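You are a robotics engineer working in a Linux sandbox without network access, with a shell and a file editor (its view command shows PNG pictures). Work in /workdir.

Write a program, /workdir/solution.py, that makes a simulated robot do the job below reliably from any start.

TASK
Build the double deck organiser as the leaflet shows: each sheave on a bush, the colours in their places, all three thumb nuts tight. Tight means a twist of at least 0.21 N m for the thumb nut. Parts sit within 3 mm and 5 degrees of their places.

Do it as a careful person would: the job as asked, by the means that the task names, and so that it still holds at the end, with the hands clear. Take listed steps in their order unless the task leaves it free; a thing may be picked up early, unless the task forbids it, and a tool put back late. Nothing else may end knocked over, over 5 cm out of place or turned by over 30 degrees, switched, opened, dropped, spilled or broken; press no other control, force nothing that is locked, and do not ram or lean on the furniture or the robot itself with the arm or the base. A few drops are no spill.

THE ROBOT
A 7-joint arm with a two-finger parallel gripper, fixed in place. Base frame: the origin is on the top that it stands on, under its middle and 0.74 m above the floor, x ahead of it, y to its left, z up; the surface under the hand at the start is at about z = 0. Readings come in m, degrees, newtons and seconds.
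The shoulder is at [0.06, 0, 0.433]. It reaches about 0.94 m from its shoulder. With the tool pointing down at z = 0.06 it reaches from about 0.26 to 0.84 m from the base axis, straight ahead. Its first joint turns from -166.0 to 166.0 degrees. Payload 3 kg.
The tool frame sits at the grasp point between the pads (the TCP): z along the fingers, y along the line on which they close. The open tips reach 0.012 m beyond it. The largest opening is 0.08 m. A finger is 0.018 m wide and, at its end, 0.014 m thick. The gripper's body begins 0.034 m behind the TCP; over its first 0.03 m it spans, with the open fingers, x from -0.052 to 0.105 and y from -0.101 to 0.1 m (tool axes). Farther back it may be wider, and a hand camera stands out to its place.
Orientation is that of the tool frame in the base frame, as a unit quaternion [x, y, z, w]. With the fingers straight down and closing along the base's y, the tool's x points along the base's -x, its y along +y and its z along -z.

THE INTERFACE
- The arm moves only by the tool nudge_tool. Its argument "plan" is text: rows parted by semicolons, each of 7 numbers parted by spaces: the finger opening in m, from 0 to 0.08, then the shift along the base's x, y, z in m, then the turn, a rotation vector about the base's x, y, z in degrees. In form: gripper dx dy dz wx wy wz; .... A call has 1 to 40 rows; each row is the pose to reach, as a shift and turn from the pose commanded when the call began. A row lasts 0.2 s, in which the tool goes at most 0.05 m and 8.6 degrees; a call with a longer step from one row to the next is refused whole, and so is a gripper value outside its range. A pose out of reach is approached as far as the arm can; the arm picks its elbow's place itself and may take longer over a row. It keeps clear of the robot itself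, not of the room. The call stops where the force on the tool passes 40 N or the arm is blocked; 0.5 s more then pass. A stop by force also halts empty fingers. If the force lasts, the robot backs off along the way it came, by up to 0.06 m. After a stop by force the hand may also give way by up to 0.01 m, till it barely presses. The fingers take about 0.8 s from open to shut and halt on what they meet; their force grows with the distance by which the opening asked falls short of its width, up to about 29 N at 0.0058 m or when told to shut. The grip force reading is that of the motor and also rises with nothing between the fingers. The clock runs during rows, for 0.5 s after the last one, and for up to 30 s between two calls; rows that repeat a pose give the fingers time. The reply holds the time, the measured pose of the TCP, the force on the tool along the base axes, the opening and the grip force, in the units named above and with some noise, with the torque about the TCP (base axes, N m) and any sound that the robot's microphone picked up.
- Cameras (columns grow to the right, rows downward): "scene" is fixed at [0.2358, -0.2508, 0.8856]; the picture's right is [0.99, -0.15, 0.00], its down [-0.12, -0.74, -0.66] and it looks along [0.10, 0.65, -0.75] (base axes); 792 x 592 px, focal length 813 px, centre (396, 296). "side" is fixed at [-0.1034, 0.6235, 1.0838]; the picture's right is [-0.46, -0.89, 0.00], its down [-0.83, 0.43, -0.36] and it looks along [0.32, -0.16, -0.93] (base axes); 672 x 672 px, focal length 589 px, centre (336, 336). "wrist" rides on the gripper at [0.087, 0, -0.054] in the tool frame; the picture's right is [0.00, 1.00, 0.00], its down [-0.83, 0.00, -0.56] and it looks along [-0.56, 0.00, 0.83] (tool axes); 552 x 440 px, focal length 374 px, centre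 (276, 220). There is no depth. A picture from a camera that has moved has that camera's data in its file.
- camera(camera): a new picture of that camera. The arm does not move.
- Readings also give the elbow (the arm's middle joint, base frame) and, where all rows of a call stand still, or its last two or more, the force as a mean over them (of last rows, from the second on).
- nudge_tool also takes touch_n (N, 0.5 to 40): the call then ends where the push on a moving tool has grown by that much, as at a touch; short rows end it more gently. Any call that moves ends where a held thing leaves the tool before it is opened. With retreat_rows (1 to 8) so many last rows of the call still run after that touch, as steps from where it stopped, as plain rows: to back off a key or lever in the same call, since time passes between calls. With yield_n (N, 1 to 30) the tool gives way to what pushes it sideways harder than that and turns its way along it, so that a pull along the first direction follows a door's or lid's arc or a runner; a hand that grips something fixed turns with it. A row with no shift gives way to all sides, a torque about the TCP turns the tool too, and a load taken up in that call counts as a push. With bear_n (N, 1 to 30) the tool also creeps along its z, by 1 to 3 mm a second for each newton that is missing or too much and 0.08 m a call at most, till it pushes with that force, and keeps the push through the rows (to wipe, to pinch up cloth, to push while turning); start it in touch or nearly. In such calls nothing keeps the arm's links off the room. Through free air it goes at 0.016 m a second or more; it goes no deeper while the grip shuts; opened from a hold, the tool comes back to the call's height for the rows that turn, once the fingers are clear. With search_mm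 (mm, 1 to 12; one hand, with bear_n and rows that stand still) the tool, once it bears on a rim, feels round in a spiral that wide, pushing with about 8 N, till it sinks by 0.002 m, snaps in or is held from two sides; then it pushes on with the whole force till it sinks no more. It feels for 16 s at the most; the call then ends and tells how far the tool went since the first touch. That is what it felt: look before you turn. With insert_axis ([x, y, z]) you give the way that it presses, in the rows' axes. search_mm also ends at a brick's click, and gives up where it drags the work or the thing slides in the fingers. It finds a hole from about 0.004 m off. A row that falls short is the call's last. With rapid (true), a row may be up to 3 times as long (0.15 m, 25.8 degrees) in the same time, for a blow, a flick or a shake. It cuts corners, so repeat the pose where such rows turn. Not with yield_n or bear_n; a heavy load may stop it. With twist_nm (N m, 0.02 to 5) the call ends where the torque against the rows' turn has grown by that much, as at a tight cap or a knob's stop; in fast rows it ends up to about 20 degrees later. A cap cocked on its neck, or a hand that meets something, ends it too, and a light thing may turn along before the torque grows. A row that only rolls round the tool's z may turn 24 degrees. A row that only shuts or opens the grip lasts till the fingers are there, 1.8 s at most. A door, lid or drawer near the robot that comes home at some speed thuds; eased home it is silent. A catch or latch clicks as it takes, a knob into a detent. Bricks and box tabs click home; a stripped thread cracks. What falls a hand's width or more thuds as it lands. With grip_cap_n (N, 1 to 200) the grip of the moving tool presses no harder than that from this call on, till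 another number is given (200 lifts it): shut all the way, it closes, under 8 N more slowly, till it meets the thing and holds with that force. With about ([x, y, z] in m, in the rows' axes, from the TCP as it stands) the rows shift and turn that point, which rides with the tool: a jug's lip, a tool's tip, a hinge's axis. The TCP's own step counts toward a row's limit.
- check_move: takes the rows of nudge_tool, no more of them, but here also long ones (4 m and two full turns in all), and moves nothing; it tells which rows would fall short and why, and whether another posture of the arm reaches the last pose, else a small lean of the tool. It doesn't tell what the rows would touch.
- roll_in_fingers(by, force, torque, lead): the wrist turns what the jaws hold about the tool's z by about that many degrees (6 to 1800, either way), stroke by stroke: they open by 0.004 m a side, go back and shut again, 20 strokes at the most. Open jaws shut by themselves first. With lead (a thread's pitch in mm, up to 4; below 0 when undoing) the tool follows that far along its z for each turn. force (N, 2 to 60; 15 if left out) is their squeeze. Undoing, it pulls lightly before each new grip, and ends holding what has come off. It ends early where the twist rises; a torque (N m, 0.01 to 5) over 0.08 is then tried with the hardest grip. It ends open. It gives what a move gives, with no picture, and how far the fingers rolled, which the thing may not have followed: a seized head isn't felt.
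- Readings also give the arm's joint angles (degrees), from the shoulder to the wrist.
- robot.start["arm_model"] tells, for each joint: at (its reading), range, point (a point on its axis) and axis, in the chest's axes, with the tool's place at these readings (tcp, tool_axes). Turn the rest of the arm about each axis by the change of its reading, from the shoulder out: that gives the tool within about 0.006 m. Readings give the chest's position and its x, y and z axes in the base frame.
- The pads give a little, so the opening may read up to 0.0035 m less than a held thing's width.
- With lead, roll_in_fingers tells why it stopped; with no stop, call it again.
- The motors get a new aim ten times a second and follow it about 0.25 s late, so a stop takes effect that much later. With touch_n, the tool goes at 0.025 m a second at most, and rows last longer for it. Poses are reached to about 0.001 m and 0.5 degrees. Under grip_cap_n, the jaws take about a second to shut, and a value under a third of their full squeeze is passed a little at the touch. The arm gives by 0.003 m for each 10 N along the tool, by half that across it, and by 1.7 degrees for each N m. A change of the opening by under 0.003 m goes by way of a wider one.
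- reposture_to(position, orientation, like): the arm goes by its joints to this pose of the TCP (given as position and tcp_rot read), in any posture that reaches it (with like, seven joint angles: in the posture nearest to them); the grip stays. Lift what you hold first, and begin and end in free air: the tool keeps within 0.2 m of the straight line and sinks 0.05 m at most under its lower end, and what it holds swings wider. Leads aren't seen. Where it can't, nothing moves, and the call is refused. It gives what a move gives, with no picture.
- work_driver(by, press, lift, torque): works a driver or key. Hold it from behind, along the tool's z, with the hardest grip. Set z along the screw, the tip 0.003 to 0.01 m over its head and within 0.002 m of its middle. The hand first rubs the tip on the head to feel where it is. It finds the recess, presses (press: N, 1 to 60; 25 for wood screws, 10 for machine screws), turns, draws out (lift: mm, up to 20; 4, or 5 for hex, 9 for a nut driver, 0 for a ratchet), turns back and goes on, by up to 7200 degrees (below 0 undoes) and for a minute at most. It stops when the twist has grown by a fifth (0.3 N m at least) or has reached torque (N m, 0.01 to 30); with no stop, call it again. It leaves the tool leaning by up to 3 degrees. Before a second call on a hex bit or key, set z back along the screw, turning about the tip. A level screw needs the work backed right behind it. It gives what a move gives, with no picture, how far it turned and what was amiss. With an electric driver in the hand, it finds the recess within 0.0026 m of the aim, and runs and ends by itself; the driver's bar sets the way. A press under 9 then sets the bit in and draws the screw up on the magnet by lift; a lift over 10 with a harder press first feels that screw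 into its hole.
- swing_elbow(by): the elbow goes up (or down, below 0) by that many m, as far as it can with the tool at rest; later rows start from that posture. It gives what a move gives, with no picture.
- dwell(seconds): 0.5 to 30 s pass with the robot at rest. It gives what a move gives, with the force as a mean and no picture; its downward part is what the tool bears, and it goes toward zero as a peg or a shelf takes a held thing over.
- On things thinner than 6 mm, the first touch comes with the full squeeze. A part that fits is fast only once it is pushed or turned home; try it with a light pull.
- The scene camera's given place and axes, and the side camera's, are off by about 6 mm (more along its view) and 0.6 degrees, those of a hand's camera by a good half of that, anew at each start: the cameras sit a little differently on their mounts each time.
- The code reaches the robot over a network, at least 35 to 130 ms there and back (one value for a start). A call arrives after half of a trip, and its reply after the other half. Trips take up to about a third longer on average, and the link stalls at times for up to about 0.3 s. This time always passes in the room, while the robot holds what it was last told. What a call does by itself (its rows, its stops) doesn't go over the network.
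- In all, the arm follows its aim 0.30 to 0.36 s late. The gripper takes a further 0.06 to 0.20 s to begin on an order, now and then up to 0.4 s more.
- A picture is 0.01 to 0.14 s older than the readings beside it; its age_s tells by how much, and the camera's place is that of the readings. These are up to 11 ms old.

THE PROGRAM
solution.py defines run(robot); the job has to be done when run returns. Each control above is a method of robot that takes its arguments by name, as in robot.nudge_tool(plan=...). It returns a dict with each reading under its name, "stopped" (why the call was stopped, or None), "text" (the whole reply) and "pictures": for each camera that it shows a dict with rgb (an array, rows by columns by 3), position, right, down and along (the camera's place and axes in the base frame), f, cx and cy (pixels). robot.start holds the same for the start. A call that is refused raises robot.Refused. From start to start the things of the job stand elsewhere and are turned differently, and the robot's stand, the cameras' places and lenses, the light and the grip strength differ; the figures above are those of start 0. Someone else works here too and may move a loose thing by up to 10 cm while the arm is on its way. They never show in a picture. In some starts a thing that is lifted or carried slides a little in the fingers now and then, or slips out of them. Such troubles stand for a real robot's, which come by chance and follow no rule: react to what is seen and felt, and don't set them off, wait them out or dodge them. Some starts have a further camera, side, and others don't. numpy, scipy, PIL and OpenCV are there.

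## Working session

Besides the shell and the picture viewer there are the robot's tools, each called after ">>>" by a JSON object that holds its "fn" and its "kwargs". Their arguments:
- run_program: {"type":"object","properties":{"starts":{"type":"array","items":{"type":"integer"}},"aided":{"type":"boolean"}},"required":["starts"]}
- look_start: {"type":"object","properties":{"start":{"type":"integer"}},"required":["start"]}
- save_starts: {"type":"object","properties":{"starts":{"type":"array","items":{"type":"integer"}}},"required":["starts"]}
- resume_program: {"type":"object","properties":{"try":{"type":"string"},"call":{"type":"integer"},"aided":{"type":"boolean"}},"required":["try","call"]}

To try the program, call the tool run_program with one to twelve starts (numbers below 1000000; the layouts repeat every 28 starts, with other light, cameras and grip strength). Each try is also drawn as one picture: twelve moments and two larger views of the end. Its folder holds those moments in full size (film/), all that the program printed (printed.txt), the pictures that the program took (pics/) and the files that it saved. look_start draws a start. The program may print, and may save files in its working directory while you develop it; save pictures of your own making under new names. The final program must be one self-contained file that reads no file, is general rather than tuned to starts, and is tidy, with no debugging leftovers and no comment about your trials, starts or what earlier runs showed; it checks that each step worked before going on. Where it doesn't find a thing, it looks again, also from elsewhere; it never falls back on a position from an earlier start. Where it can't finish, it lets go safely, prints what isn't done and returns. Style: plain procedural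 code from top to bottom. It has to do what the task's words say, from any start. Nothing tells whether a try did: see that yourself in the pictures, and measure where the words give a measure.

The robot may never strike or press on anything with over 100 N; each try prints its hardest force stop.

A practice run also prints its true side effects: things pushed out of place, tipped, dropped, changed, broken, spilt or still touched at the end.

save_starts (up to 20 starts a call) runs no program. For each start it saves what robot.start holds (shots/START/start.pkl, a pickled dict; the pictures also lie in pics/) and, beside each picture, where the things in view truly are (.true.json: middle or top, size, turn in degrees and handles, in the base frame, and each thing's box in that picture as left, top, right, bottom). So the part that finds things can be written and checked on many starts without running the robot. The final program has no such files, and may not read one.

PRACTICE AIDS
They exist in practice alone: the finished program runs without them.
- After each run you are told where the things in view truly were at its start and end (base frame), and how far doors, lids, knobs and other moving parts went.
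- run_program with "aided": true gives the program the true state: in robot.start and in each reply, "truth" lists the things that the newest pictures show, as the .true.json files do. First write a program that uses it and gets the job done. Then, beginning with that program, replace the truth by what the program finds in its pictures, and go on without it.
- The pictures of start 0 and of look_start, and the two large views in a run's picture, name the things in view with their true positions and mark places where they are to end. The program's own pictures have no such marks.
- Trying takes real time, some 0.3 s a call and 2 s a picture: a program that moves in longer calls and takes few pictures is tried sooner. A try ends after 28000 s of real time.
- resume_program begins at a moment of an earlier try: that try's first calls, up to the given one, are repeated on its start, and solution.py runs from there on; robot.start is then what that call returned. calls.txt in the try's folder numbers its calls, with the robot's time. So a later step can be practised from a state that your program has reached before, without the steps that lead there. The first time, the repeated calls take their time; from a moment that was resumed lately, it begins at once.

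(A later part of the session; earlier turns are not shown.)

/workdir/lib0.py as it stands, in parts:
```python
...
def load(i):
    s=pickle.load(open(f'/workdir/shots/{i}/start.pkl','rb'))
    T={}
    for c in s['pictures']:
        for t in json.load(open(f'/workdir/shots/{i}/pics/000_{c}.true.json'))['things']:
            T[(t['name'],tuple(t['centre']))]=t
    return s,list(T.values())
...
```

```bash
cd /workdir; cat src/h_plan.py
```

```text
# ---------------------------------------------------------------- finding a way

def hand_points(opening, with_gap=False):
    """Points on the fingers, the gripper, its camera and the wrist; also on the gap between the tips if asked."""
    finger = np.concatenate([block((-0.009, opening / 2, z - 0.012), (0.009, opening / 2 + thick, z), 0.006)
                             for z, thick in FINGER])
    gap = [block((-0.008, -opening / 2, 0.01), (0.008, opening / 2, TIP), 0.008)] if with_gap else []
    return np.concatenate([finger, finger * [1, -1, 1], *gap, block(*CAMERA_BODY, 0.007) @ CAMERA_AXES.T + CAMERA_IN_TOOL,
                           *(block(low, high, 0.009) for low, high in HAND),
                           drum(0.046, -0.15, -0.105, 0.015), drum(0.055, -0.29, -0.15, 0.02)])


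def solid_heights(job, without=None):
    """How high everything solid stands but one part; the thin studs and the open rack are left out."""
    solids = job["built"] + [body(part) for part in job["parts"] if part is not without]
    return np.maximum(heights_of(job["room"], solids), job["room"]["fixed"])


def height_map(job, without=None):
    """How high everything stands but the part that is to be gripped; -1 over bare table."""
    heights = np.maximum(solid_heights(job, without), job["room"]["studs"])
    return heights if without and without["kind"] == "plate" else np.maximum(heights, job["room"]["rack"])


def with_margins(heights):
    return [cv2.dilate(heights, disc(round(margin / CELL))) + margin for margin in MARGINS]


def clearance(room, levels, points, poses):
    """For each pose, the widest margin by which these points of the tool keep off everything."""
    margins = np.zeros(len(poses))
    for batch in np.array_split(np.arange(len(poses)), 1 + len(poses) // 200) if len(poses) else []:
        world = np.float32(points) @ np.float32(tool_axes(poses[batch])).transpose(0, 2, 1)
        world += poses[batch, None, :3]
        under = np.ravel_multi_index(cells(room, world), levels[0].shape)
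        passed = sum((world[..., 2] > level.take(under)).all(axis=1) for level in levels)
        margins[batch] = np.r_[0.0, MARGINS][passed * (world[..., 2].min(axis=1) > 0.001)]
    return margins


def in_sight(room, heights, eyes, target):
    points = target + np.geomspace(0.02, 1.0, 80)[:, None, None] * (eyes - target)
    return (points[..., 2] > heights[cells(room, points)]).all(axis=0)


def without_hidden(room, heights, view, height):
    """The view without the pixels in which something higher hides what lies at this height."""
    rows, columns = view["free"].shape
    ways = rays(view, np.mgrid[0:columns:2, 0:rows:2].T.reshape(-1, 2))
    ways /= ways[:, 2:].clip(None, -0.05)
    hidden = np.any([heights[cells(room, view["eye"] + ways * (level - view["eye"][2]))] > level
                     for level in height + np.arange(0.005, 0.075, 0.003)], axis=0)
    hidden = cv2.resize(np.uint8(hidden).reshape(-1, (columns + 1) // 2), (columns, rows))
    return dict(view, free=view["free"] & (hidden == 0))


def wrist_reach(poses):
    axes = tool_axes(poses)
    flange = poses[:, :3] - 0.21 * axes[..., 2] - SHOULDER
    inward = -flange + axes[..., 2] * (flange * axes[..., 2]).sum(axis=1, keepdims=True)
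    return np.linalg.norm(flange + 0.088 * inward / np.linalg.norm(inward, axis=1, keepdims=True), axis=1)


def arm_strain(poses):
    """How far the wrist would be outside the range in which the arm is at ease; much more where it is out of reach."""
    reach = wrist_reach(poses)
    return abs(reach - reach.clip(*EASY_REACH)) + 30 * abs(reach - reach.clip(*FULL_REACH))


def lifted(pose, height):
    """The pose at this height or more, moved out from the robot where the arm cannot fold so tightly."""
    outward = turn_z(bearing(pose[:3] - SHOULDER))[:, 0]
    poses = np.array([shifted(pose, max(height - pose[2], 0.0) * UP + way * outward) for way in np.arange(0.0, 0.2, 0.005)])
    return poses[np.argmax(wrist_reach(poses) > FULL_REACH[0] + 0.005)] if height > pose[2] else pose


def pose_costs(job, levels, points, poses):
    """What speaks against each pose: a small margin, a strained arm, a lean and a long turn."""
    return (0.016 / clearance(job["room"], levels, points, poses).clip(1e-6) + 80 * arm_strain(poses)
            + abs(poses[:, 3:] - [job["pose"][3], 0.0, 0.0]) @ [1 / 300, 1 / 12, 1 / 20])


def cheapest_first(choices):
    return sorted(choices, key=lambda choice: choice["cost"])


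def way_is_clear(job, levels, points, stops):
    """A wide margin all the way; only its ends may be as tight as they are."""
    legs = []
    for start, goal in zip(stops, stops[1:]):
        length = np.linalg.norm(goal[:3] - start[:3]) + np.radians(abs(goal[3:] - start[3:])) @ [0.11, 0.25, 0.25]
        legs.append(between(start, goal, np.linspace(0, 1, 2 + int(length / 0.012))))
    poses = np.concatenate(legs)
    margins = clearance(job["room"], levels, points, poses)
    needed = np.full(len(poses), MARGINS[-1])
    for end in (0, -1):
        needed[np.linalg.norm(poses[:, :2] - poses[end, :2], axis=1) < 0.04] = 0.0
    tight = max(min(margins[0], margins[-1]) - 0.0021, 0.001 * (margins[0] > 0))
    return (margins >= np.maximum(needed, tight)).all() and margins[-1] > 0


def find_way(job, goal, then=()):
    """Stops on the lowest clear way to a goal, turning over the base if there is no room elsewhere."""
    start = job["pose"]
    points = hand_points(job["reading"]["opening"])
    if job["held"]:
        points = np.r_[points, job["held"]["points"]]
    levels = with_margins(height_map(job))
    refused = []
    for height in min(start[2], goal[2]) + np.array([0.0, 0.03, 0.07, 0.12, 0.18, 0.25, 0.32]):
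        first, last = lifted(start, height), lifted(goal, height)
        hubs = [np.r_[job["base"][:2] * share, max(height, 0.15)] for share in (1.0, 0.75)]
        for middle in [[], *([np.r_[hub, start[3:]], np.r_[hub, goal[3:]]] for hub in hubs)]:
            stops = [start, first, *middle, last, goal]
            stops = [stop for before, stop in zip(stops, stops[1:]) if abs(stop - before).max() > 1e-4] or [goal]
            if refused.count(len(middle)) < 3 and way_is_clear(job, levels, points, [start, *stops]):
                reason = objection(job, [*stops, *then])
                if not reason or "no clear posture" in reason:
                    return None if reason else stops
                refused.append(len(middle))
    return None


def follow(job, stops):
    return all(move(job, stop, 0.03) for stop in stops)


def unwind(job):
    """Bring an arm that has twisted itself back to its easy posture, high over the table."""
    angle = bearing(job["base"])
    place = turn_z(angle) @ [0.42, 0.0, 0.36]
    aloft = lifted(job["pose"], place[2])
    goals = np.r_[place, job["pose"][3], 0.0, 0.0], np.r_[place, angle, 0.0, 0.0], aloft
    stops = next(filter(None, (find_way(job, goal) for goal in goals)), None)
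    if stops and follow(job, stops):
        try:
            job["reading"] = job["robot"].reposture_to(
                position=place.tolist(), orientation=Rotation.from_matrix(tool_axes(goals[1])).as_quat().tolist(),
                like=[angle, -10.0, 0.0, 152.0, 0.0, 38.0, 0.0])
            adopt_measured_pose(job)
        except job["robot"].Refused:
            print("the arm keeps its posture")


def go_to_best(job, choices, hover):
    """Go so high over the best of these choices that the arm can reach. None if there is none."""
    if job["reading"]["elbow"][2] < 0.5:
        job["reading"] = job["robot"].swing_elbow(by=0.25)
    for again in (False, True):
        refused = []
        for choice in choices:
            pose = choice["pose"]
            if len(refused) < 12 and not any((abs(pose - other) < (0.04, 0.04, 0.04, 18, 7, 10)).all() for other in refused):
                stops = find_way(job, lifted(pose, pose[2] + hover), [pose] if hover else [])
                if stops:
                    return choice if follow(job, stops) else None
                refused.append(pose)
        if again or not refused or abs(job["reading"]["joint angles"][2]) < 60:
            return None
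        unwind(job)


def look_round(job, target, height, count):
    """Pictures of a place from several sides, each unlike those before."""
    heights = height_map(job)
    poses = np.array([viewpoint(target, height + rise, yaw, tilt)
                      for rise in (0.0, 0.06, 0.14) for yaw in range(0, 360, 15) for tilt in (0, 15, 30)])
    eyes = poses[:, :3] + tool_axes(poses) @ CAMERA_IN_TOOL
    turned = poses[:, 3] - np.degrees(np.arctan2(poses[:, 1], poses[:, 0])) - np.mean(YAW_RANGE)
    good = ((clearance(job["room"], with_margins(heights), hand_points(job["reading"]["opening"]), poses) == MARGINS[-1])
            & in_sight(job["room"], heights, eyes, target + 0.014 * UP) & (abs(turned) < np.ptp(YAW_RANGE) / 2))
    hidden = np.mean([~in_sight(job["room"], heights, eyes, target + point) for point in drum(0.008, 0, 0, 0.007)], axis=0)
    costs = 10 * eyes[:, 2] + 80 * arm_strain(poses) + poses[:, 5] / 50 + 2 * hidden
    views = []
    for _ in range(count):
        order = np.argsort(costs + abs(poses[:, 3] - job["pose"][3]) / 150)
        if go_to_best(job, [{"pose": poses[n]} for n in order if good[n]], 0.0):
            views.append(view_with_table(job))
            costs += 30 * (0.6 * height - np.linalg.norm((eyes - views[-1]["eye"])[:, :2], axis=1)).clip(0)
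    return views


def view_with_table(job):
    view = take_view(job)
    return dict(view, table=bare_table(view, job["tint"]), telling=view["free"])


# ---------------------------------------------------------------- choosing how to handle a part

def stud_through(job, part):
    """The stud that passes through a part, if any."""
    studs = [0.0] if part["kind"] == "plate" else STUDS
    on = [stud for stud in studs if np.hypot(*(on_base(job["base"], [stud, 0, 0]) - part["at"])[:2]) < WIDTH[part["kind"]] / 5]
    return on[0] if on and body(part)[:, 2].min() < STUD_TOP - 0.004 else None


def lean_in_hand(part, poses):
    """The tilt at which a part, gripped at these poses, would be upright."""
    axis = part["axes"][:, 2] @ tool_axes(poses)
    lean = np.degrees(np.arctan2(axis[:, 0], -axis[:, 2]))
    return lean if part["kind"] == "nut" else wrap(2 * lean - 24) / 2 + 12


def grip_turns(part, tilts):
    """Turns of the tool with the jaws across a part or, for a ring on its rim, on its faces: (poses, widths)."""
    axis = part["axes"][:, 2] * np.copysign(1.0, part["axes"][2, 2])
    first = bearing(part["axes"][:, 0] if part["kind"] == "plate" or axis[2] > 0.9999 else axis)
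    poses = turned_poses(yaws_round(part["at"], first, 180.0 if part["kind"] == "plate" else 5.0), [0.0], tilts)
    sideways = tool_axes(poses)[..., 1] @ axis
    on_faces = abs(sideways) > 0.99 * np.hypot(*axis[:2]) + (axis[2] > 0.4)
    poses[:, 4] = np.where(on_faces, np.degrees(np.arcsin(axis[2])) * np.sign(sideways),
                           np.degrees(np.arctan2(-sideways, axis[2] + 1e-3)))
    if part["kind"] == "plate":
        poses[:, 5] -= lean_in_hand(part, poses * [1, 1, 1, 1, 1, 0])
    good = abs(poses[:, 4]) < 16
    return poses[good], np.where(on_faces, HEIGHT[part["kind"]], WIDTH[part["kind"]])[good]


def grip_offsets(part, width, awkward):
    """Where the open jaws may be, from a part's middle: (cost, along, aside, lift, opening), best first."""
    plate = part["kind"] == "plate"
    far = 0.013 if width == WIDTH["sheave"] else 0.0065
    alongs = (0.0, 0.012, -0.012, 0.024, -0.024) if plate else (0.0, 0.004, -0.004, far, -far)[:5 if awkward else 3]
    asides = [(0.0, 0.006, 0.0), (0.0, 0.003, 0.5)]
    if awkward or plate:
        asides += [(share * (0.037 - width / 2), 0.003, 1.5 + abs(share)) for share in (0.5, -0.5, 1.0, -1.0)]
    lifts = (0.0,) if part["sure"] or not awkward else (0.0, 0.0028) if plate else (0.0, 0.003, 0.006)
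    return sorted((cost + (50 if plate else 300) * abs(along) + 900 * lift, along, aside, lift, min(width + 2 * (gap + abs(aside)), 0.08))
                  for along in alongs for aside, gap, cost in asides for lift in lifts)


def placed_for_grip(part, turns, width, along, aside, lift):
    """These turns of the tool with the pads on a part; those that would barely catch it are left out."""
    kind, axes = part["kind"], tool_axes(turns)
    on_faces = width < WIDTH[kind]
    middle = part["at"] + part["axes"][:, 2] * (COLLAR[1] / 2 if kind == "nut" and not on_faces else 0.0)
    ahead = frames(np.tile(part["axes"][:, 2] if kind == "plate" else UP, (len(turns), 1)), axes[..., 1])[..., 1]
    pads = middle + along * ahead - aside * axes[..., 1]
    depth = abs(axes[:, 2]) @ [0.009, 0.0, PAD]
    if kind == "plate":
        tips = np.maximum(pads[:, 2] - 0.0035, 0.0018) + lift
        top = pads[:, 2] + 0.004
    else:
        tips = np.maximum(pads[:, 2] - depth, body(part)[:, 2].min() + 0.003) + lift
        top = part["at"][2] + (0.4 * WIDTH[kind] if on_faces else abs(part["axes"][2, 2]) * HEIGHT[kind] / 2)
    pads[:, 2] = tips + depth
    return np.column_stack([pads - axes[..., 2] * (TIP - PAD), turns[:, 3:]])[tips < top - 0.0025]


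def grip_choices(job, part, awkward):
    """Ways to grip a part that keep clear of everything else, best first."""
    heights = height_map(job, part)
    levels, choices = with_margins(heights), []
    plate, upright = part["kind"] == "plate", part["axes"][2, 2] > 0.9999
    turns, widths = grip_turns(part, [0] if not awkward else TILTS[:7] if plate else TILTS)
    for width in np.unique(widths):
        for cost, along, aside, lift, opening in grip_offsets(part, width, awkward):
            poses = placed_for_grip(part, turns[widths == width], width, along, aside, lift)
            if not len(poses) or sum(choice["cost"] < cost + 4 for choice in choices) > 30:
                continue
            costs = cost + pose_costs(job, levels, hand_points(opening, stud_through(job, part) is None), poses)
            lean = lean_in_hand(part, poses)
            square = (abs(lean) < 1.0) & (plate or (upright and lift < 0.004 and abs(along) < 0.007))
            askew = abs(lean - lean.clip(min(TILTS), max(TILTS))) if width == WIDTH[part["kind"]] else 90.0
            eyes = poses[:, :3] + HOVER * UP + tool_axes(poses) @ CAMERA_IN_TOOL
            hidden = ~in_sight(job["room"], heights, eyes, part["at"] + 0.008 * UP) & part["sure"]
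            totals = costs + 3 * hidden + (6.0 if plate else 2.0) * ~square + askew / 6
            choices += [{"cost": totals[n], "pose": poses[n], "opening": opening, "width": width,
                         "square": square[n], "hidden": hidden[n]} for n in np.flatnonzero(costs < 20)]
    return cheapest_first(choices)


def roominess(job, without=None):
    """How good each cell is for a part to lie in, and which cells are bare table."""
    room, grid = job["room"], job["room"]["grid"]
    bare = cv2.morphologyEx(room["bare"].astype(np.uint8), cv2.MORPH_CLOSE, disc(20)) > 0
    bare &= room["open"] & (height_map(job, without) < 0)
    space = CELL * cv2.distanceTransform(bare.astype(np.uint8), cv2.DIST_L2, 5)
    reach = np.linalg.norm(grid, axis=2)
    return (space.clip(0, 0.07) - 0.08 * np.linalg.norm(grid[..., :2] - 0.8 * job["base"][:2], axis=2)
            - 0.5 * abs(reach - reach.clip(0.38, 0.62))), bare


def drag_choices(job, part, opening, side):
    """Ways to put a finger tip, or both shut, on a part and draw it toward more room."""
    room, heights = job["room"], height_map(job, part)
    levels, points = with_margins(heights), hand_points(opening)
    poses = turned_poses(yaws_round(part["at"], 0.0, 5.0), ROLLS, TILTS + STEEP_TILTS)
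    axes = tool_axes(poses)
    corners = np.column_stack([-np.sign(axes[:, 2, :2].round(3)) * [0.009, 0.007 if side else 0.014], np.full(len(poses), TIP)])
    corners[:, 1] += side * (opening / 2 + 0.007)
    rise = min(HEIGHT[part["kind"]] / max(abs(part["axes"][2, 2]), 0.01), WIDTH[part["kind"]]) / 2
    poses[:, :3] = part["at"] + rise * UP - np.einsum("ijk,ik->ij", axes, corners)
    if part["kind"] == "sheave" and part["axes"][2, 2] > 0.9:
        poses[:, :2] -= 0.017 * axes[:, :2, 2] / np.linalg.norm(axes[:, :2, 2], axis=1, keepdims=True).clip(0.01)
    poses = poses[arm_strain(poses) < 0.3]
    costs = pose_costs(job, levels, points, poses)
    best = np.argsort(costs)[:min(150, np.count_nonzero(costs < 25))]
    poses, costs, choices = poses[best], costs[best] + abs(side), []
    worth, _ = roominess(job, part)
    for angle in job["base"][2] + np.arange(0, 360, 22.5):
        margins = MARGINS[-1]
        for length in DRAGS[:2] if part["kind"] == "plate" else DRAGS:
            way = turn_z(angle) @ [length, 0.0, 0.0]
            moved = 0.9 * body(part) + 0.1 * part["at"] + way
            if (moved[:, 2] + 0.003 < heights[cells(room, moved)]).any():
                break
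            margins = np.minimum(margins, clearance(room, levels, points, shifted(poses, way)))
            gain = worth[cells(room, part["at"] + way)] - worth[cells(room, part["at"])] + 0.3 * length
            choices += [{"cost": costs[n] + 0.008 / margins[n] - 200 * gain, "pose": poses[n], "opening": opening, "way": way}
                        for n in np.flatnonzero(margins)]
    return choices


def set_down_choices(job):
    """Poses that put the held part on a clear spot of the table, as nearly upright as may be, best first."""
    held, grid = job["held"], job["room"]["grid"]
    worth, bare = roominess(job)
    levels = with_margins(np.where(bare, -1.0, height_map(job).clip(0.004)).astype(np.float32))
    hand = hand_points(held["width"] + 0.008)
    choices = []
    for cell in peaks(worth, 15, -1.0)[:10]:
        poses = turned_poses(yaws_round(grid[cell], 0.0, 10.0), [0.0], [*TILTS, np.clip(held["lean"], min(TILTS), max(TILTS))])
        axes = tool_axes(poses)
        poses[:, :3] = grid[cell] - axes @ held["offset"]
        poses[:, 2] = 0.0012 - np.minimum((axes[:, 2] @ held["points"].T).min(axis=1), (axes[:, 2] @ hand.T).min(axis=1) - 0.001)
        rising = axes[:, 2] @ held["axes"][:, 2]
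        askew = np.degrees(np.arccos((rising if held["part"]["kind"] == "nut" else abs(rising)).clip(-1, 1)))
        costs = pose_costs(job, levels, np.r_[hand, held["points"]], poses) - 40 * worth[cell]
        totals = costs + np.minimum(askew, 48 + abs(askew - 90)) / 6
        choices += [{"cost": totals[n], "pose": poses[n]} for n in np.flatnonzero(costs < 20)]
    return cheapest_first(choices)
```

```bash
cd /workdir; grep -n "^#1[2-5] " runs/025_start15/log.txt | cut -c1-30; awk '/^#12 /{f=1} f{print; n++} n>28{exit}' runs/025_start15/log.txt | cut -c1-250; tail -3 runs/025_start15/log.txt | cut -c1-250; grep -c check runs/025_start15/log.txt
```

```text
69:#12 search name=bush place=
79:#13 inspect name=bush n=3 e
341:#14 drag name=bush choice=
829:#15 inspect name=bush n=0 
#12 search name=bush place=[ 0.419 -0.004  0.008] (0.3857,0.0470,0.0075 t0 s0.81 err[ 0  1 -1] T0)
  116 nudge 6  t176/225 [0.3849, 0.0121, 0.1246] F[1.1, 0.5, -0.1] o0.0802 j3 160 j7 -138 el 0.71  
  119 nudge 12  t179/228 [0.416, 0.0303, 0.125] F[0.0, -1.0, 0.3] o0.0802 j3 145 j7 -194 el 0.70  
  121 check  row 1 (row 1: joint 3, 7 at its end (1 is at the shoulder); short by 0.006 m and 11.0 degrees; another posture of the arm reaches the last pose)
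  122 check  row 5 (row 5: joint 3, 7 at its end (1 is at the shoulder); short by 0.027 m and 1.0 degrees; another posture of the arm reaches the last pose)
  123 check  row 3 (row 3: joint 3, 7 at its end (1 is at the shoulder); short by 0.021 m and 1.0 degrees; another posture of the arm reaches the last pose)
  124 check  row 3 (row 3: joint 3, 7 at its end (1 is at the shoulder); short by 0.012 m and 1.0 degrees; another posture of the arm reaches the last pose)
  125 check  row 6 (row 6: joint 3, 7 at its end (1 is at the shoulder); short by 0.012 m and 0.0 degrees; another posture of the arm reaches the last pose)
  126 check  row 3 (row 3: joint 3, 7 at its end (1 is at the shoulder); short by 0.013 m and 0.0 degrees; another posture of the arm reaches the last pose)
  128 nudge 9  t182/232 [0.3676, 0.0767, 0.0885] F[-0.3, 0.0, 0.3] o0.0802 j3 159 j7 -183 el 0.60  
#13 inspect name=bush n=3 exp=(0.3857,0.0470,0.0075 t0 s0.81 err[ 0  1 -1] T0) seen=(0.3858,0.0464,0.0075 t0 s0.97 err[ 0  0 -1] T0)
  130 nudge 1  t187/238 [0.3676, 0.0766, 0.0884] F[0.4, -0.6, 0.4] o0.0262 j3 159 j7 -183 el 0.60  
  131 check  row 1, 2, 3 (row 1: joint 3, 7 at its end (1 is at the shoulder); short by 0.009 m and 19.0 degrees; another posture of the arm reaches the last pose)
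  132 check  row 2, 3, 4, 5, 6, 7 (row 2: joint 3, 7 at its end (1 is at the shoulder); short by 0.107 m and 1.0 degrees; another posture of the arm reaches the last pose)
  133 check  row 2, 3, 4, 5 (row 2: joint 3, 7 at its end (1 is at the shoulder); short by 0.001 m and 33.0 degrees; another posture of the arm reaches the last pose)
  134 check  row 2, 3, 4, 5 (row 2: joint 3, 7 at its end (1 is at the shoulder); short by 0.01 m and 22.0 degrees; another posture of the arm reaches the last pose)
  135 check  row 2, 3, 4, 5, 6, 7, 8, 9 (row 2: joint 3, 7 at its end (1 is at the shoulder); short by 0.012 m and 1.0 degrees; another posture of the arm reaches the last pose)
  136 check  row 2, 3, 4, 5 (row 2: joint 3, 7 at its end (1 is at the shoulder); short by 0.011 m and 25.0 degrees; another posture of the arm reaches the last pose)
  137 check  row 2, 3 (row 2: joint 2, 7 at its end (1 is at the shoulder); short by 0.007 m and 9.0 degrees; another posture of the arm reaches the last pose)
  138 check  row 2, 3, 4, 6, 7 (row 2: joint 3, 7 at its end (1 is at the shoulder); short by 0.107 m and 1.0 degrees; another posture of the arm reaches the last pose)
  139 check  row 3, 4, 5 (row 3: joint 2, 7 at its end (1 is at the shoulder); short by 0.001 m and 15.0 degrees; another posture of the arm reaches the last pose)
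  140 check  row 3, 4, 5 (row 3: joint 2, 7 at its end (1 is at the shoulder); short by 0.007 m and 9.0 degrees; another posture of the arm reaches the last pose)
  141 check  row 2, 3, 4, 5, 7, 8, 9 (row 2: joint 3, 7 at its end (1 is at the shoulder); short by 0.012 m and 1.0 degrees; another posture of the arm reaches the last pose)
  142 check  row 4, 5 (row 4: joint 3, 7 at its end (1 is at the shoulder); short by 0.029 m and 0.0 degrees; another posture of the arm reaches the last pose)
  143 check  row 1, 2, 3, 4 (row 1: joint 3, 7 at its end (1 is at the shoulder); short by 0.005 m and 14.0 degrees; another posture of the arm reaches the last pose)
  144 check  row 2, 3, 4, 5, 6, 7, 8 (row 2: joint 3, 7 at its end (1 is at the shoulder); short by 0.107 m and 1.0 degrees; another posture of the arm reaches the last pose)
  145 check  row 2, 3, 4, 5, 6 (row 2: joint 3, 7 at its end (1 is at the shoulder); short by 0.002 m and 25.0 degrees; another posture of the arm reaches the last pose)
  146 check  row 2, 3, 4, 5, 6 (row 2: joint 3, 7 at its end (1 is at the shoulder); short by 0.005 m and 14.0 degrees; another posture of the arm reaches the last pose)
  147 check  row 2, 3, 4, 5, 6, 7, 8, 9, 10 (row 2: joint 3, 7 at its end (1 is at the shoulder); short by 0.012 m and 1.0 degrees; another posture of the arm reaches the last pose)
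  16770 check  row 2, 3, 4, 5 (row 2: joint 3, 5, 7 at its end (1 is at the shoulder); short by 0.101 m and 35.0 degrees; another posture of the arm reaches the last pose)
#17 inspect name=bush n=0 exp=(0.8003,0.1891,0.0075 t0 s0.63 err[-2  0 -1] T0) seen=-
  16771 nudge 7  t1399/6214 [0.3865, 0.0441, 0.1985] F[0.1, 0.6, -0.3] o0.0325 j3 163 j7 -198 el 0.71  
16639
```

View /workdir/runs/025_start15/film.png

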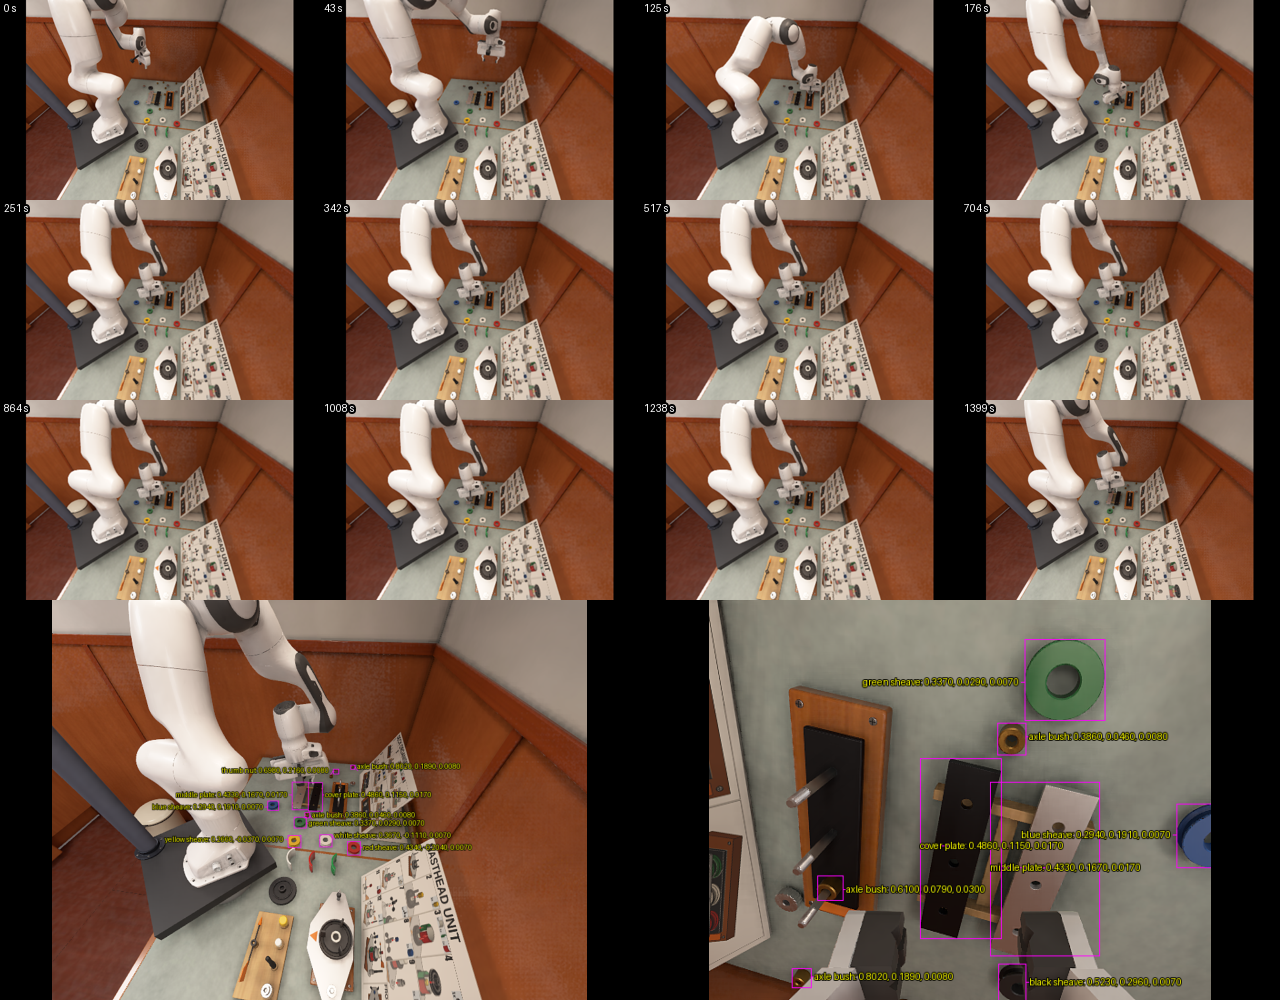

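```bash
cd /workdir; head -69 runs/025_start15/log.txt | tail -32 | sed 's/F\[[^]]*\]//' | cut -c1-150; for r in runs/02[345]_start*; do echo $r $(grep -o "j3 -\?[0-9]*" $r/log.txt | awk '{if($2>m)m=$2; if($2<n)n=$2} END{print n,m}') checks $(grep -c " check " $r/log.txt) repos $(grep -c " repos " $r/log.txt) swing $(grep -c " swing " $r/log.txt) $(tail -1 $r/log.txt | grep -o "t[0-9]*/[0-9]*"); done
```

```text
  75 nudge 4 {'touch_n': 6.0} t117/184 [0.6109, 0.0807, 0.101]  o0.0189 j3 -5 j7 -42 el 0.64  
  76 nudge 28 {'touch_n': 8.0} t119/185 [0.611, 0.0801, 0.0936]  o0.0189 j3 -4 j7 -42 el 0.63 stopped in row 8: TOUCH 
#6 insert name=bush under=0.077 force=[-0.6, -0.1, 0.5] off=[ 0.  -0.8 48.1]
  77 nudge 25 {'touch_n': 8.0} t125/188 [0.6126, 0.0819, 0.0461]  o0.0189 j3 -3 j7 -42 el 0.60  
#7 insert name=bush under=0.0295 force=[3.8, 1.6, 0.4] off=[1.6 1.8 0.6]
  78 nudge 1  t126/190 [0.6125, 0.082, 0.0458]  o0.0278 j3 -3 j7 -42 el 0.60  
  79 nudge 2  t127/190 [0.6102, 0.0803, 0.0669]  o0.0278 j3 -4 j7 -42 el 0.62  
  80 nudge 2  t129/191 [0.6095, 0.0797, 0.067]  o0.0136 j3 -4 j7 -42 el 0.62  
  81 nudge 1  t130/191 [0.6095, 0.0797, 0.067]  o0.0136 j3 -4 j7 -42 el 0.62  
  82 nudge 11 {'touch_n': 6.0} t132/192 [0.6105, 0.0797, 0.0492]  o0.0136 j3 -3 j7 -42 el 0.60 stopped in row 11: TOUCH 
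#8 feel name=bush excess=0.2 force=[-0.7, -0.3, -0.3] touched=True
  83 nudge 6  t134/194 [0.6089, 0.0784, 0.1205]  o0.0136 j3 -4 j7 -41 el 0.65  
  85 nudge 11  t137/195 [0.4196, -0.0033, 0.1005]  o0.0136 j3 0 j7 -37 el 0.69  
  86 nudge 1  t139/196 [0.4196, -0.0033, 0.1004]  o0.0318 j3 0 j7 -37 el 0.69  
#9 close shift=[-0.6 -0.2  0. ] seen=(0.4192,-0.0044,0.0075 t0 s0.87 err[-1  0 -1] T0)
  89 nudge 2  t140/197 [0.4201, -0.0037, 0.0995]  o0.0318 j3 0 j7 -37 el 0.69  
#10 grip name=bush cost=1.3 width=0.02 opening=0.032 square=True pose=[ 0.4192 -0.0044  0.015  25.     -0.      0.    ]
  90 nudge 5 {'touch_n': 6.0} t143/199 [0.4194, -0.0048, 0.0347]  o0.0318 j3 4 j7 -38 el 0.63  
  91 nudge 6 {'touch_n': 4.0} t145/200 [0.4189, -0.0044, 0.0149]  o0.0318 j3 4 j7 -37 el 0.61  
  92 nudge 1  t146/200 [0.4188, -0.0045, 0.0148]  o0.0 j3 4 j7 -37 el 0.61  
  93 nudge 1  t148/201 [0.4188, -0.0045, 0.0148]  o0.0279 j3 4 j7 -37 el 0.61  
  94 nudge 7  t150/202 [0.4187, -0.0052, 0.1005]  o0.0279 j3 0 j7 -37 el 0.69  
  95 nudge 2  t151/203 [0.4188, -0.004, 0.1201]  o0.0279 j3 -2 j7 -36 el 0.71  
  97 nudge 2  t152/204 [0.3898, -0.0221, 0.1244]  o0.0279 j3 -0 j7 -42 el 0.72  
  100 nudge 13  t156/206 [0.4188, -0.0386, 0.1238]  o0.0279 j3 2 j7 -87 el 0.71  
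  103 nudge 12  t159/209 [0.4497, -0.022, 0.1246]  o0.0279 j3 13 j7 -129 el 0.70  
#11 inspect name=bush n=3 exp=(0.4192,-0.0044,0.0075 t0 s0.87 err[ 33 -50  -1] T0) seen=-
  105 nudge 1  t164/214 [0.4496, -0.022, 0.1245]  o0.0802 j3 13 j7 -129 el 0.70  
  107 nudge 9  t166/216 [0.5337, -0.0699, 0.2674]  o0.0802 j3 32 j7 -155 el 0.74  
  110 nudge 13  t170/219 [0.4188, -0.1361, 0.2668]  o0.0802 j3 26 j7 -118 el 0.76  
  113 nudge 9  t172/221 [0.4189, 0.0207, 0.2305]  o0.0802 j3 76 j7 -51 el 0.74  
#12 search name=bush place=[ 0.419 -0.004  0.008] (0.3857,0.0470,0.0075 t0 s0.81 err[ 0  1 -1] T0)
runs/023_start11 -37 72 checks 1 repos 0 swing 2 t1656/1401
runs/023_start13 -149 46 checks 5 repos 0 swing 0 t1628/1309
runs/023_start23 -47 50 checks 2 repos 0 swing 3 t1512/1322
runs/023_start27 -38 48 checks 1 repos 0 swing 0 t1591/1413
runs/023_start4 -131 25 checks 19 repos 1 swing 2 t1734/1523
runs/023_start9 -55 42 checks 1 repos 0 swing 0 t1487/1297
runs/024_start27 -36 48 checks 1 repos 0 swing 0 t1939/2196
runs/024_start3 -36 20 checks 1 repos 0 swing 0 t1975/2240
runs/025_start0 -19 145 checks 1 repos 0 swing 3 t1351/1306
runs/025_start1 -35 164 checks 2 repos 0 swing 5 t1555/1320
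runs/025_start14 -18 58 checks 1 repos 0 swing 2 t1399/1286
runs/025_start15 -35 163 checks 16639 repos 0 swing 0 t1399/6214
runs/025_start19 -37 162 checks 5 repos 0 swing 6 t1498/1258
runs/025_start5 -42 55 checks 20 repos 0 swing 2 t1417/1151
```

```bash
cd /workdir; python3 - <<'E'
import pickle,glob
s=pickle.load(open('shots/15/start.pkl','rb'))
print(s['arm_model']); print(s['joint angles'])
E
grep -h "repos" runs/0*/log.txt | cut -c1-260 | head
```

```text
{'at': [36.77, 7.0, 0.37, 134.78, -0.08, 38.23, 37.21], 'range': [[-164.0, 164.0], [-99.0, 99.0], [-164.0, 164.0], [6.0, 174.0], [-164.0, 164.0], [-33.0, 179.0], [-209.0, 119.0]], 'point': [[0.06, 0.0, 0.0], [0.06, 0.0, 0.0], [0.0908, 0.023, 0.3137], [0.1561, 0.0725, 0.3036], [0.3971, 0.2552, 0.053], [0.3971, 0.2552, 0.053], [0.4672, 0.3084, -0.054]], 'axis': [[0.0, 0.0, 1.0], [-0.5986, 0.801, 0.0], [0.0976, 0.0729, 0.9926], [-0.6037, 0.7972, 0.0008], [0.4929, 0.3741, -0.7856], [-0.6046, 0.7966, 0.0], [0.0, -0.0001, -1.0]], 'slides': [False, False, False, False, False, False, False], 'tcp': [0.4672, 0.3084, -0.154], 'tool_axes': [[-1.0, 0.0002, 0.0], [0.0002, 1.0, -0.0001], [0.0, -0.0001, -1.0]]}
[36.8, 7.0, 0.4, 134.8, -0.1, 38.2, 37.2]
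  320 repos 1 {'position': [0.2776624829548526, 0.3151246508278052, 0.36], 'orientation': [-0.4116423508991111, 0.9113454750786077, 0.0, 0.0], 'like': [np.float64(48.616093097279766), -10.0, 0.0, 152.0, 0.0, 38.0, 0.0]} t587/532 [0.2776, 0.315, 0.3599] F[-0.6,
```

```bash
cd /workdir; cat src/g_tumble.py; cat r5.py
```

```text
# ---------------------------------------------------------------- parts in any pose

def edge_model(kind, upper, whole):
    """Points and tangents of the edges that a part shows to an eye over its x, z quarter.
    The eye is on its upper or under side; unless whole, only the edges of that face count."""
    top = HEIGHT[kind] / 2 - CHAMFERS[kind]
    flanks = np.zeros((0, 3))
    if kind == "plate":
        lines = [(*plate_outline(), top)]
    else:
        radius, bore, _ = RINGS[kind]
        near, far, face = top, -top, radius
        if kind == "nut":
            near, far, face = (top, COLLAR[1] - top, radius) if upper else (top - COLLAR[1], -top, COLLAR[0])
        lines = [(*circle(bore + 0.0002, 24 if whole else 72), top), (*circle(face - 0.0004, 18 if whole else 72), top)]
        if whole:
            rim, normals = circle(radius - 0.0004, 24)
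            lines += [(rim, normals, near), (rim[normals.real > 0.1], normals[normals.real > 0.1], far)]
            sides = radius * np.exp(1j * np.radians((-90, 90, -30, 0, 30) if kind == "nut" else (-90, 90)))
            flanks = np.array([[side.real, side.imag, z] for side in sides for z in np.linspace(near, far, 6)[1:-1]])
    points = [np.column_stack([places.real, places.imag, np.full(len(places), z)]) for places, _, z in lines]
    tangents = [np.column_stack([-normals.imag, normals.real, np.zeros(len(normals))]) for _, normals, _ in lines]
    return np.float32([np.concatenate([*points, flanks]), np.concatenate([*tangents, np.tile(UP, (len(flanks), 1))])])


def frames(z, toward):
    """Axes with these z's, and their x's as near to a direction as that allows."""
    y = np.cross(z, toward)
    y, z = (axis / (np.linalg.norm(axis, axis=-1, keepdims=True) + 1e-12) for axis in (y, z))
    return np.stack([np.cross(y, z), y, z], axis=-1)


def edge_match(view, kind, places, axes, whole):
    """For each pose of a part: how much of its edges lies on those of the picture, and how much is in it."""
    eye = view["eye"] - places
    upper = (eye * axes[..., 2]).sum(axis=1) > 0
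    facing = frames(np.where(upper[:, None], axes[..., 2], -axes[..., 2]), axes[..., 0] if kind == "plate" else eye)
    to_camera = np.float32(facing.transpose(0, 2, 1) @ view["axes"])
    models = np.array([edge_model(kind, side, whole) for side in (False, True)])[upper.astype(int)]
    points, tangents = models[:, 0] @ to_camera - np.float32(eye @ view["axes"])[:, None], models[:, 1] @ to_camera
    flat = points[..., :2] / points[..., 2:].clip(1e-4)
    u, v = np.moveaxis(tangents[..., :2] - flat * tangents[..., 2:], -1, 0)
    length = np.hypot(u, v) + 1e-6
    pixels = np.float32(view["centre"]) + np.float32(view["f"]) * flat
    seen, field = sample(view["free"], pixels), sample(view["edges"], pixels)
    along = (field[..., 0] * (v * v - u * u) - field[..., 1] * 2 * u * v) / length
    return (seen * along).sum(axis=1), (seen * length).sum(axis=1)


def pose_scores(views, kind, places, axes, whole=True):
    """For each pose of a part, how well these views bear it out: 1 at best."""
    scores = []
    for batch in np.array_split(np.arange(len(places)), 1 + len(places) // 4000):
        matched, seen = np.sum([edge_match(view, kind, places[batch], axes[batch], whole) for view in views], axis=0)
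        scores.append(matched / seen.clip(50 * min(len(views), 2)))
    return np.concatenate(scores)


def pin_down(views, part, reach):
    """The part where these views show it, at its height and within reach of where it was expected."""
    turns = np.arange(-4, 5) * 0.6 if part["kind"] == "plate" else np.zeros(1)
    for half, step, turns in ((reach, reach / 10, turns), (reach / 8, reach / 32, turns / 6)):
        spots = level_grid(part["at"], half, step, part["at"][2]).reshape(-1, 3)
        places = np.tile(spots, (len(turns), 1))
        axes = np.repeat([turn_z(turn) @ part["axes"] for turn in turns], len(spots), axis=0)
        scores = pose_scores(views, part["kind"], places, axes, abs(part["axes"][2, 2]) < 0.9)
        part = dict(part, at=places[scores.argmax()], axes=axes[scores.argmax()], score=scores.max())
    return part


def without_long_edges(view, kind, target):
    """The view without the straight edges that are longer than a ring is wide."""
    if kind == "plate":
        return view
    reach = WIDTH[kind] * view["f"] / np.linalg.norm(view["eye"] - target)
    soft = cv2.GaussianBlur(view["edges"], (0, 0), 1.2)
    strength = np.linalg.norm(soft, axis=2)
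    angle = np.arctan2(soft[..., 1], soft[..., 0]) / 2
    pixels = np.dstack(np.mgrid[:len(soft), :len(soft[0])][::-1])
    along = np.dstack([-np.sin(angle), np.cos(angle)])
    goes_on = [[(sample(soft, pixels + way * share * along) * soft).sum(axis=2) / (strength * (strength + 0.1) + 1e-6)
                for share in (0.5, 1.0)] for way in (reach, -reach)]
    return dict(view, edges=view["edges"] * (1 - np.min(goes_on, axis=1).max(axis=0).clip(0, 1))[..., None])


def roundness(views, kind, spots):
    """How much edges of all directions gather round each spot, in the views that show it."""
    total, count = 0.0, 0.0
    for view in views:
        blur = 0.4 * WIDTH[kind] * view["f"] / np.linalg.norm(view["eye"] - spots.mean(axis=0))
        edges = view["edges"] * view["free"][..., None]
        mixed = (cv2.GaussianBlur(np.linalg.norm(edges, axis=2), (0, 0), blur)
                 - np.linalg.norm(cv2.GaussianBlur(edges, (0, 0), blur), axis=2))
        pixels = project(view, np.resize(spots, (len(spots) // 1000 + 1, 1000, 3)))
        seen = sample(view["free"], pixels) > 0.99
        total, count = total + seen * np.log(sample(mixed, pixels).clip(0.001)), count + seen
    return np.where(count > 1, total / count.clip(1), -9.0).ravel()[:len(spots)]


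def rested(kind, places, axes):
    """The nearest poses in which a part rests on the bare table, on a face or on its rim."""
    on_rim = (abs(axes[:, 2, 2]) < 0.7) & (kind != "plate")
    heights = np.where(on_rim, WIDTH[kind], HEIGHT[kind]) / 2
    z = axes[..., 2] * np.where(on_rim[:, None], 1 - UP, UP)
    return np.column_stack([places[:, :2], heights]), frames(z, axes[..., 0])


def best_poses(views, kind, places, axes, keep, resting):
    """Improve the best of these poses by ever smaller random steps: (places, axes, scores)."""
    chance = np.random.default_rng(0)
    soft = [dict(view, edges=cv2.GaussianBlur(view["edges"], (0, 0), 1.5)) for view in views]
    if resting:
        places, axes = rested(kind, places, axes)
    order = np.argsort(-pose_scores(soft, kind, places, axes))
    _, unlike = np.unique(np.column_stack([places / 0.01, 1.5 * axes[..., 2]])[order].round(), axis=0, return_index=True)
    places, axes = (values[order[np.sort(unlike)[:keep]]] for values in (places, axes))
    scale = (3, 1, 1, 1 / PLATE[1], 1 / PLATE[0], 1 / PLATE[0]) if kind == "plate" else (1, 1, 1, *[2 / WIDTH[kind]] * 3)
    for spread in 0.003 * 0.78 ** np.arange(14):
        steps = chance.normal(size=(len(places), 100, 6)) * (chance.random((len(places), 100, 6)) < 0.5) * scale * spread
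        steps[:, 0] = 0.0
        places = (places[:, None] + steps[..., :3] @ axes.transpose(0, 2, 1)).reshape(-1, 3)
        axes = np.repeat(axes, 100, axis=0) @ Rotation.from_rotvec(steps[..., 3:].reshape(-1, 3)).as_matrix()
        if resting:
            places, axes = rested(kind, places, axes)
        scores = pose_scores(soft if spread > 0.0012 else views, kind, places, axes)
        best = scores.reshape(-1, 100).argmax(axis=1) + np.arange(0, len(scores), 100)
        places, axes, scores = places[best], axes[best], scores[best]
    return places, axes, scores


def levelled(kind, axes):
    """The axes with a slight lean taken out, and z upward where both faces are alike."""
    z = axes[:, 2] * (1.0 if kind == "nut" else np.copysign(1.0, axes[2, 2]))
    slight = abs(z[2]) > np.cos(np.radians(1.5 if kind == "plate" else 7.0))
    return frames(z * UP if slight else z, axes[:, 0])


def find_poses(views, name, spots, count, yaw, yaw_spread):
    """Parts of this name near these spots, in any pose, the likeliest first. A plate lies roughly along yaw."""
    kind = name.split()[-1]
    chance = np.random.default_rng(1)
    found = []
    for resting in (True, False):
        places = spots[chance.integers(len(spots), size=count)] + chance.uniform(-0.002, 0.002, (count, 3))
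        if kind == "plate":
            angles = chance.normal(size=(count, 3)) * (yaw_spread, 10, 30) + (yaw, 0, 0)
            angles[:, 1:] *= chance.random((count, 2)) ** 2
        else:
            angles = chance.uniform(0, 360, (count, 3)) * (1, 1, 0)
        axes = Rotation.from_euler("ZYX", angles, degrees=True).as_matrix()
        for place, turn, score in zip(*best_poses(views, kind, places, axes, 10 + count // 4000, resting)):
            found.append(new_part(name, place, levelled(kind, turn), score * (1.15 if resting else 1.0)))
    return sorted(found, key=lambda part: -part["score"])


def tone_of(views, part):
    """A part's colour, as a multiple of the table's."""
    radius, bore, _ = RINGS[part["kind"]]
    points = part["at"] + drum((radius + bore) / 2, 0.0, 0.0, 0.002) @ part["axes"].T
    tones = []
    for view in views:
        pixels = project(view, points[None])
        seen = sample(view["free"], pixels) > 0.99
        if seen.any() and view["table"].any():
            tones.append((sample(view["rgb"], pixels)[seen] + 1.0) / np.median(view["rgb"][view["table"]], axis=0))
    return np.median(np.concatenate(tones), axis=0) if tones else None


def has_its_colour(views, part):
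    tone = None if part["kind"] == "plate" else tone_of(views, part)
    if tone is None:
        return True
    red, green, blue = tone
    return {"bush": green > 1.5 * blue and red > green,
            "nut": 0.85 * blue < green < 1.4 * blue and 0.85 * green < red < 2.0 * green,
            "white sheave": sheave_colour(tone / 0.7) == "white",
            "black sheave": sheave_colour(tone) == "black"}.get(part["name"], sheave_colour(tone) in part["name"])
from conv import *
import sys
def new_job(run):
    S = pickle.load(open(run + '/d001_survey.pkl', 'rb')); base = S['base']; room = S['room']; room['grid'] = level_grid(base, .66, CELL, 0)
    V=S['views'][0] + S['views'][1]
    return {"room": room, "base": base, "parts": S['parts'], "tint": table_tint(V, base), "held": None, "built": [on_base(base, block((-x, -y, 0), (x, y, z), 0.05)) for x, y, z in (WOOD, BED)], "pose": np.r_[base[:2], 0.2, bearing(base), 0, 0], "reading": {"opening": 0.08}}
def load_d(job,f):
    d=pickle.load(open(f,'rb')); job=dict(job)
    if 'parts' in d: job['parts']=d['parts']; job['built']=d['built']
    return d,job,[cview(v,job['tint']) for v in (d['views'][0] if 'views' in d else [d['view']])]
def crops(V,at,size=90,zoom=2):
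    out=[]
    for v in V:
        u=project(v,at); out.append(cv2.resize(cv2.getRectSubPix(v['rgb'],(2*size,2*size),tuple(map(float,u))),None,fx=zoom,fy=zoom))
    return np.hstack(out)
def tl(p): return round(float(np.degrees(np.arccos(p['axes'][2,2].clip(-1,1)))))
if __name__=='__main__':
    job0=new_job('runs/021_start4'); rows=[]
    for n in (53,69,71):
        d,job,V=load_d(job0,f'runs/021_start4/d{n:03d}_inspect.pkl'); part=d['part']
        rows.append(crops(V,part['at'],70))
        spots = part["at"] + np.mgrid[-3:4, -3:4, -3:4].reshape(3, -1).T * 0.004
        W=[without_hidden(job["room"], solid_heights(job), without_long_edges(v, part["kind"], part["at"]), part["at"][2]) for v in V]
        F=find_poses(W, part["name"], spots, 12000, 0, 3.0)
        print(n,[np.round(v['eye'],2) for v in V],[(np.round(p['at'],3).tolist(),tl(p),round(p['score'],2),has_its_colour(W,p),tone_of(W,p)) for p in (F[0],F[5],F[13])])
    cv2.imwrite('v/a.png',np.vstack(rows)[...,::-1])
```

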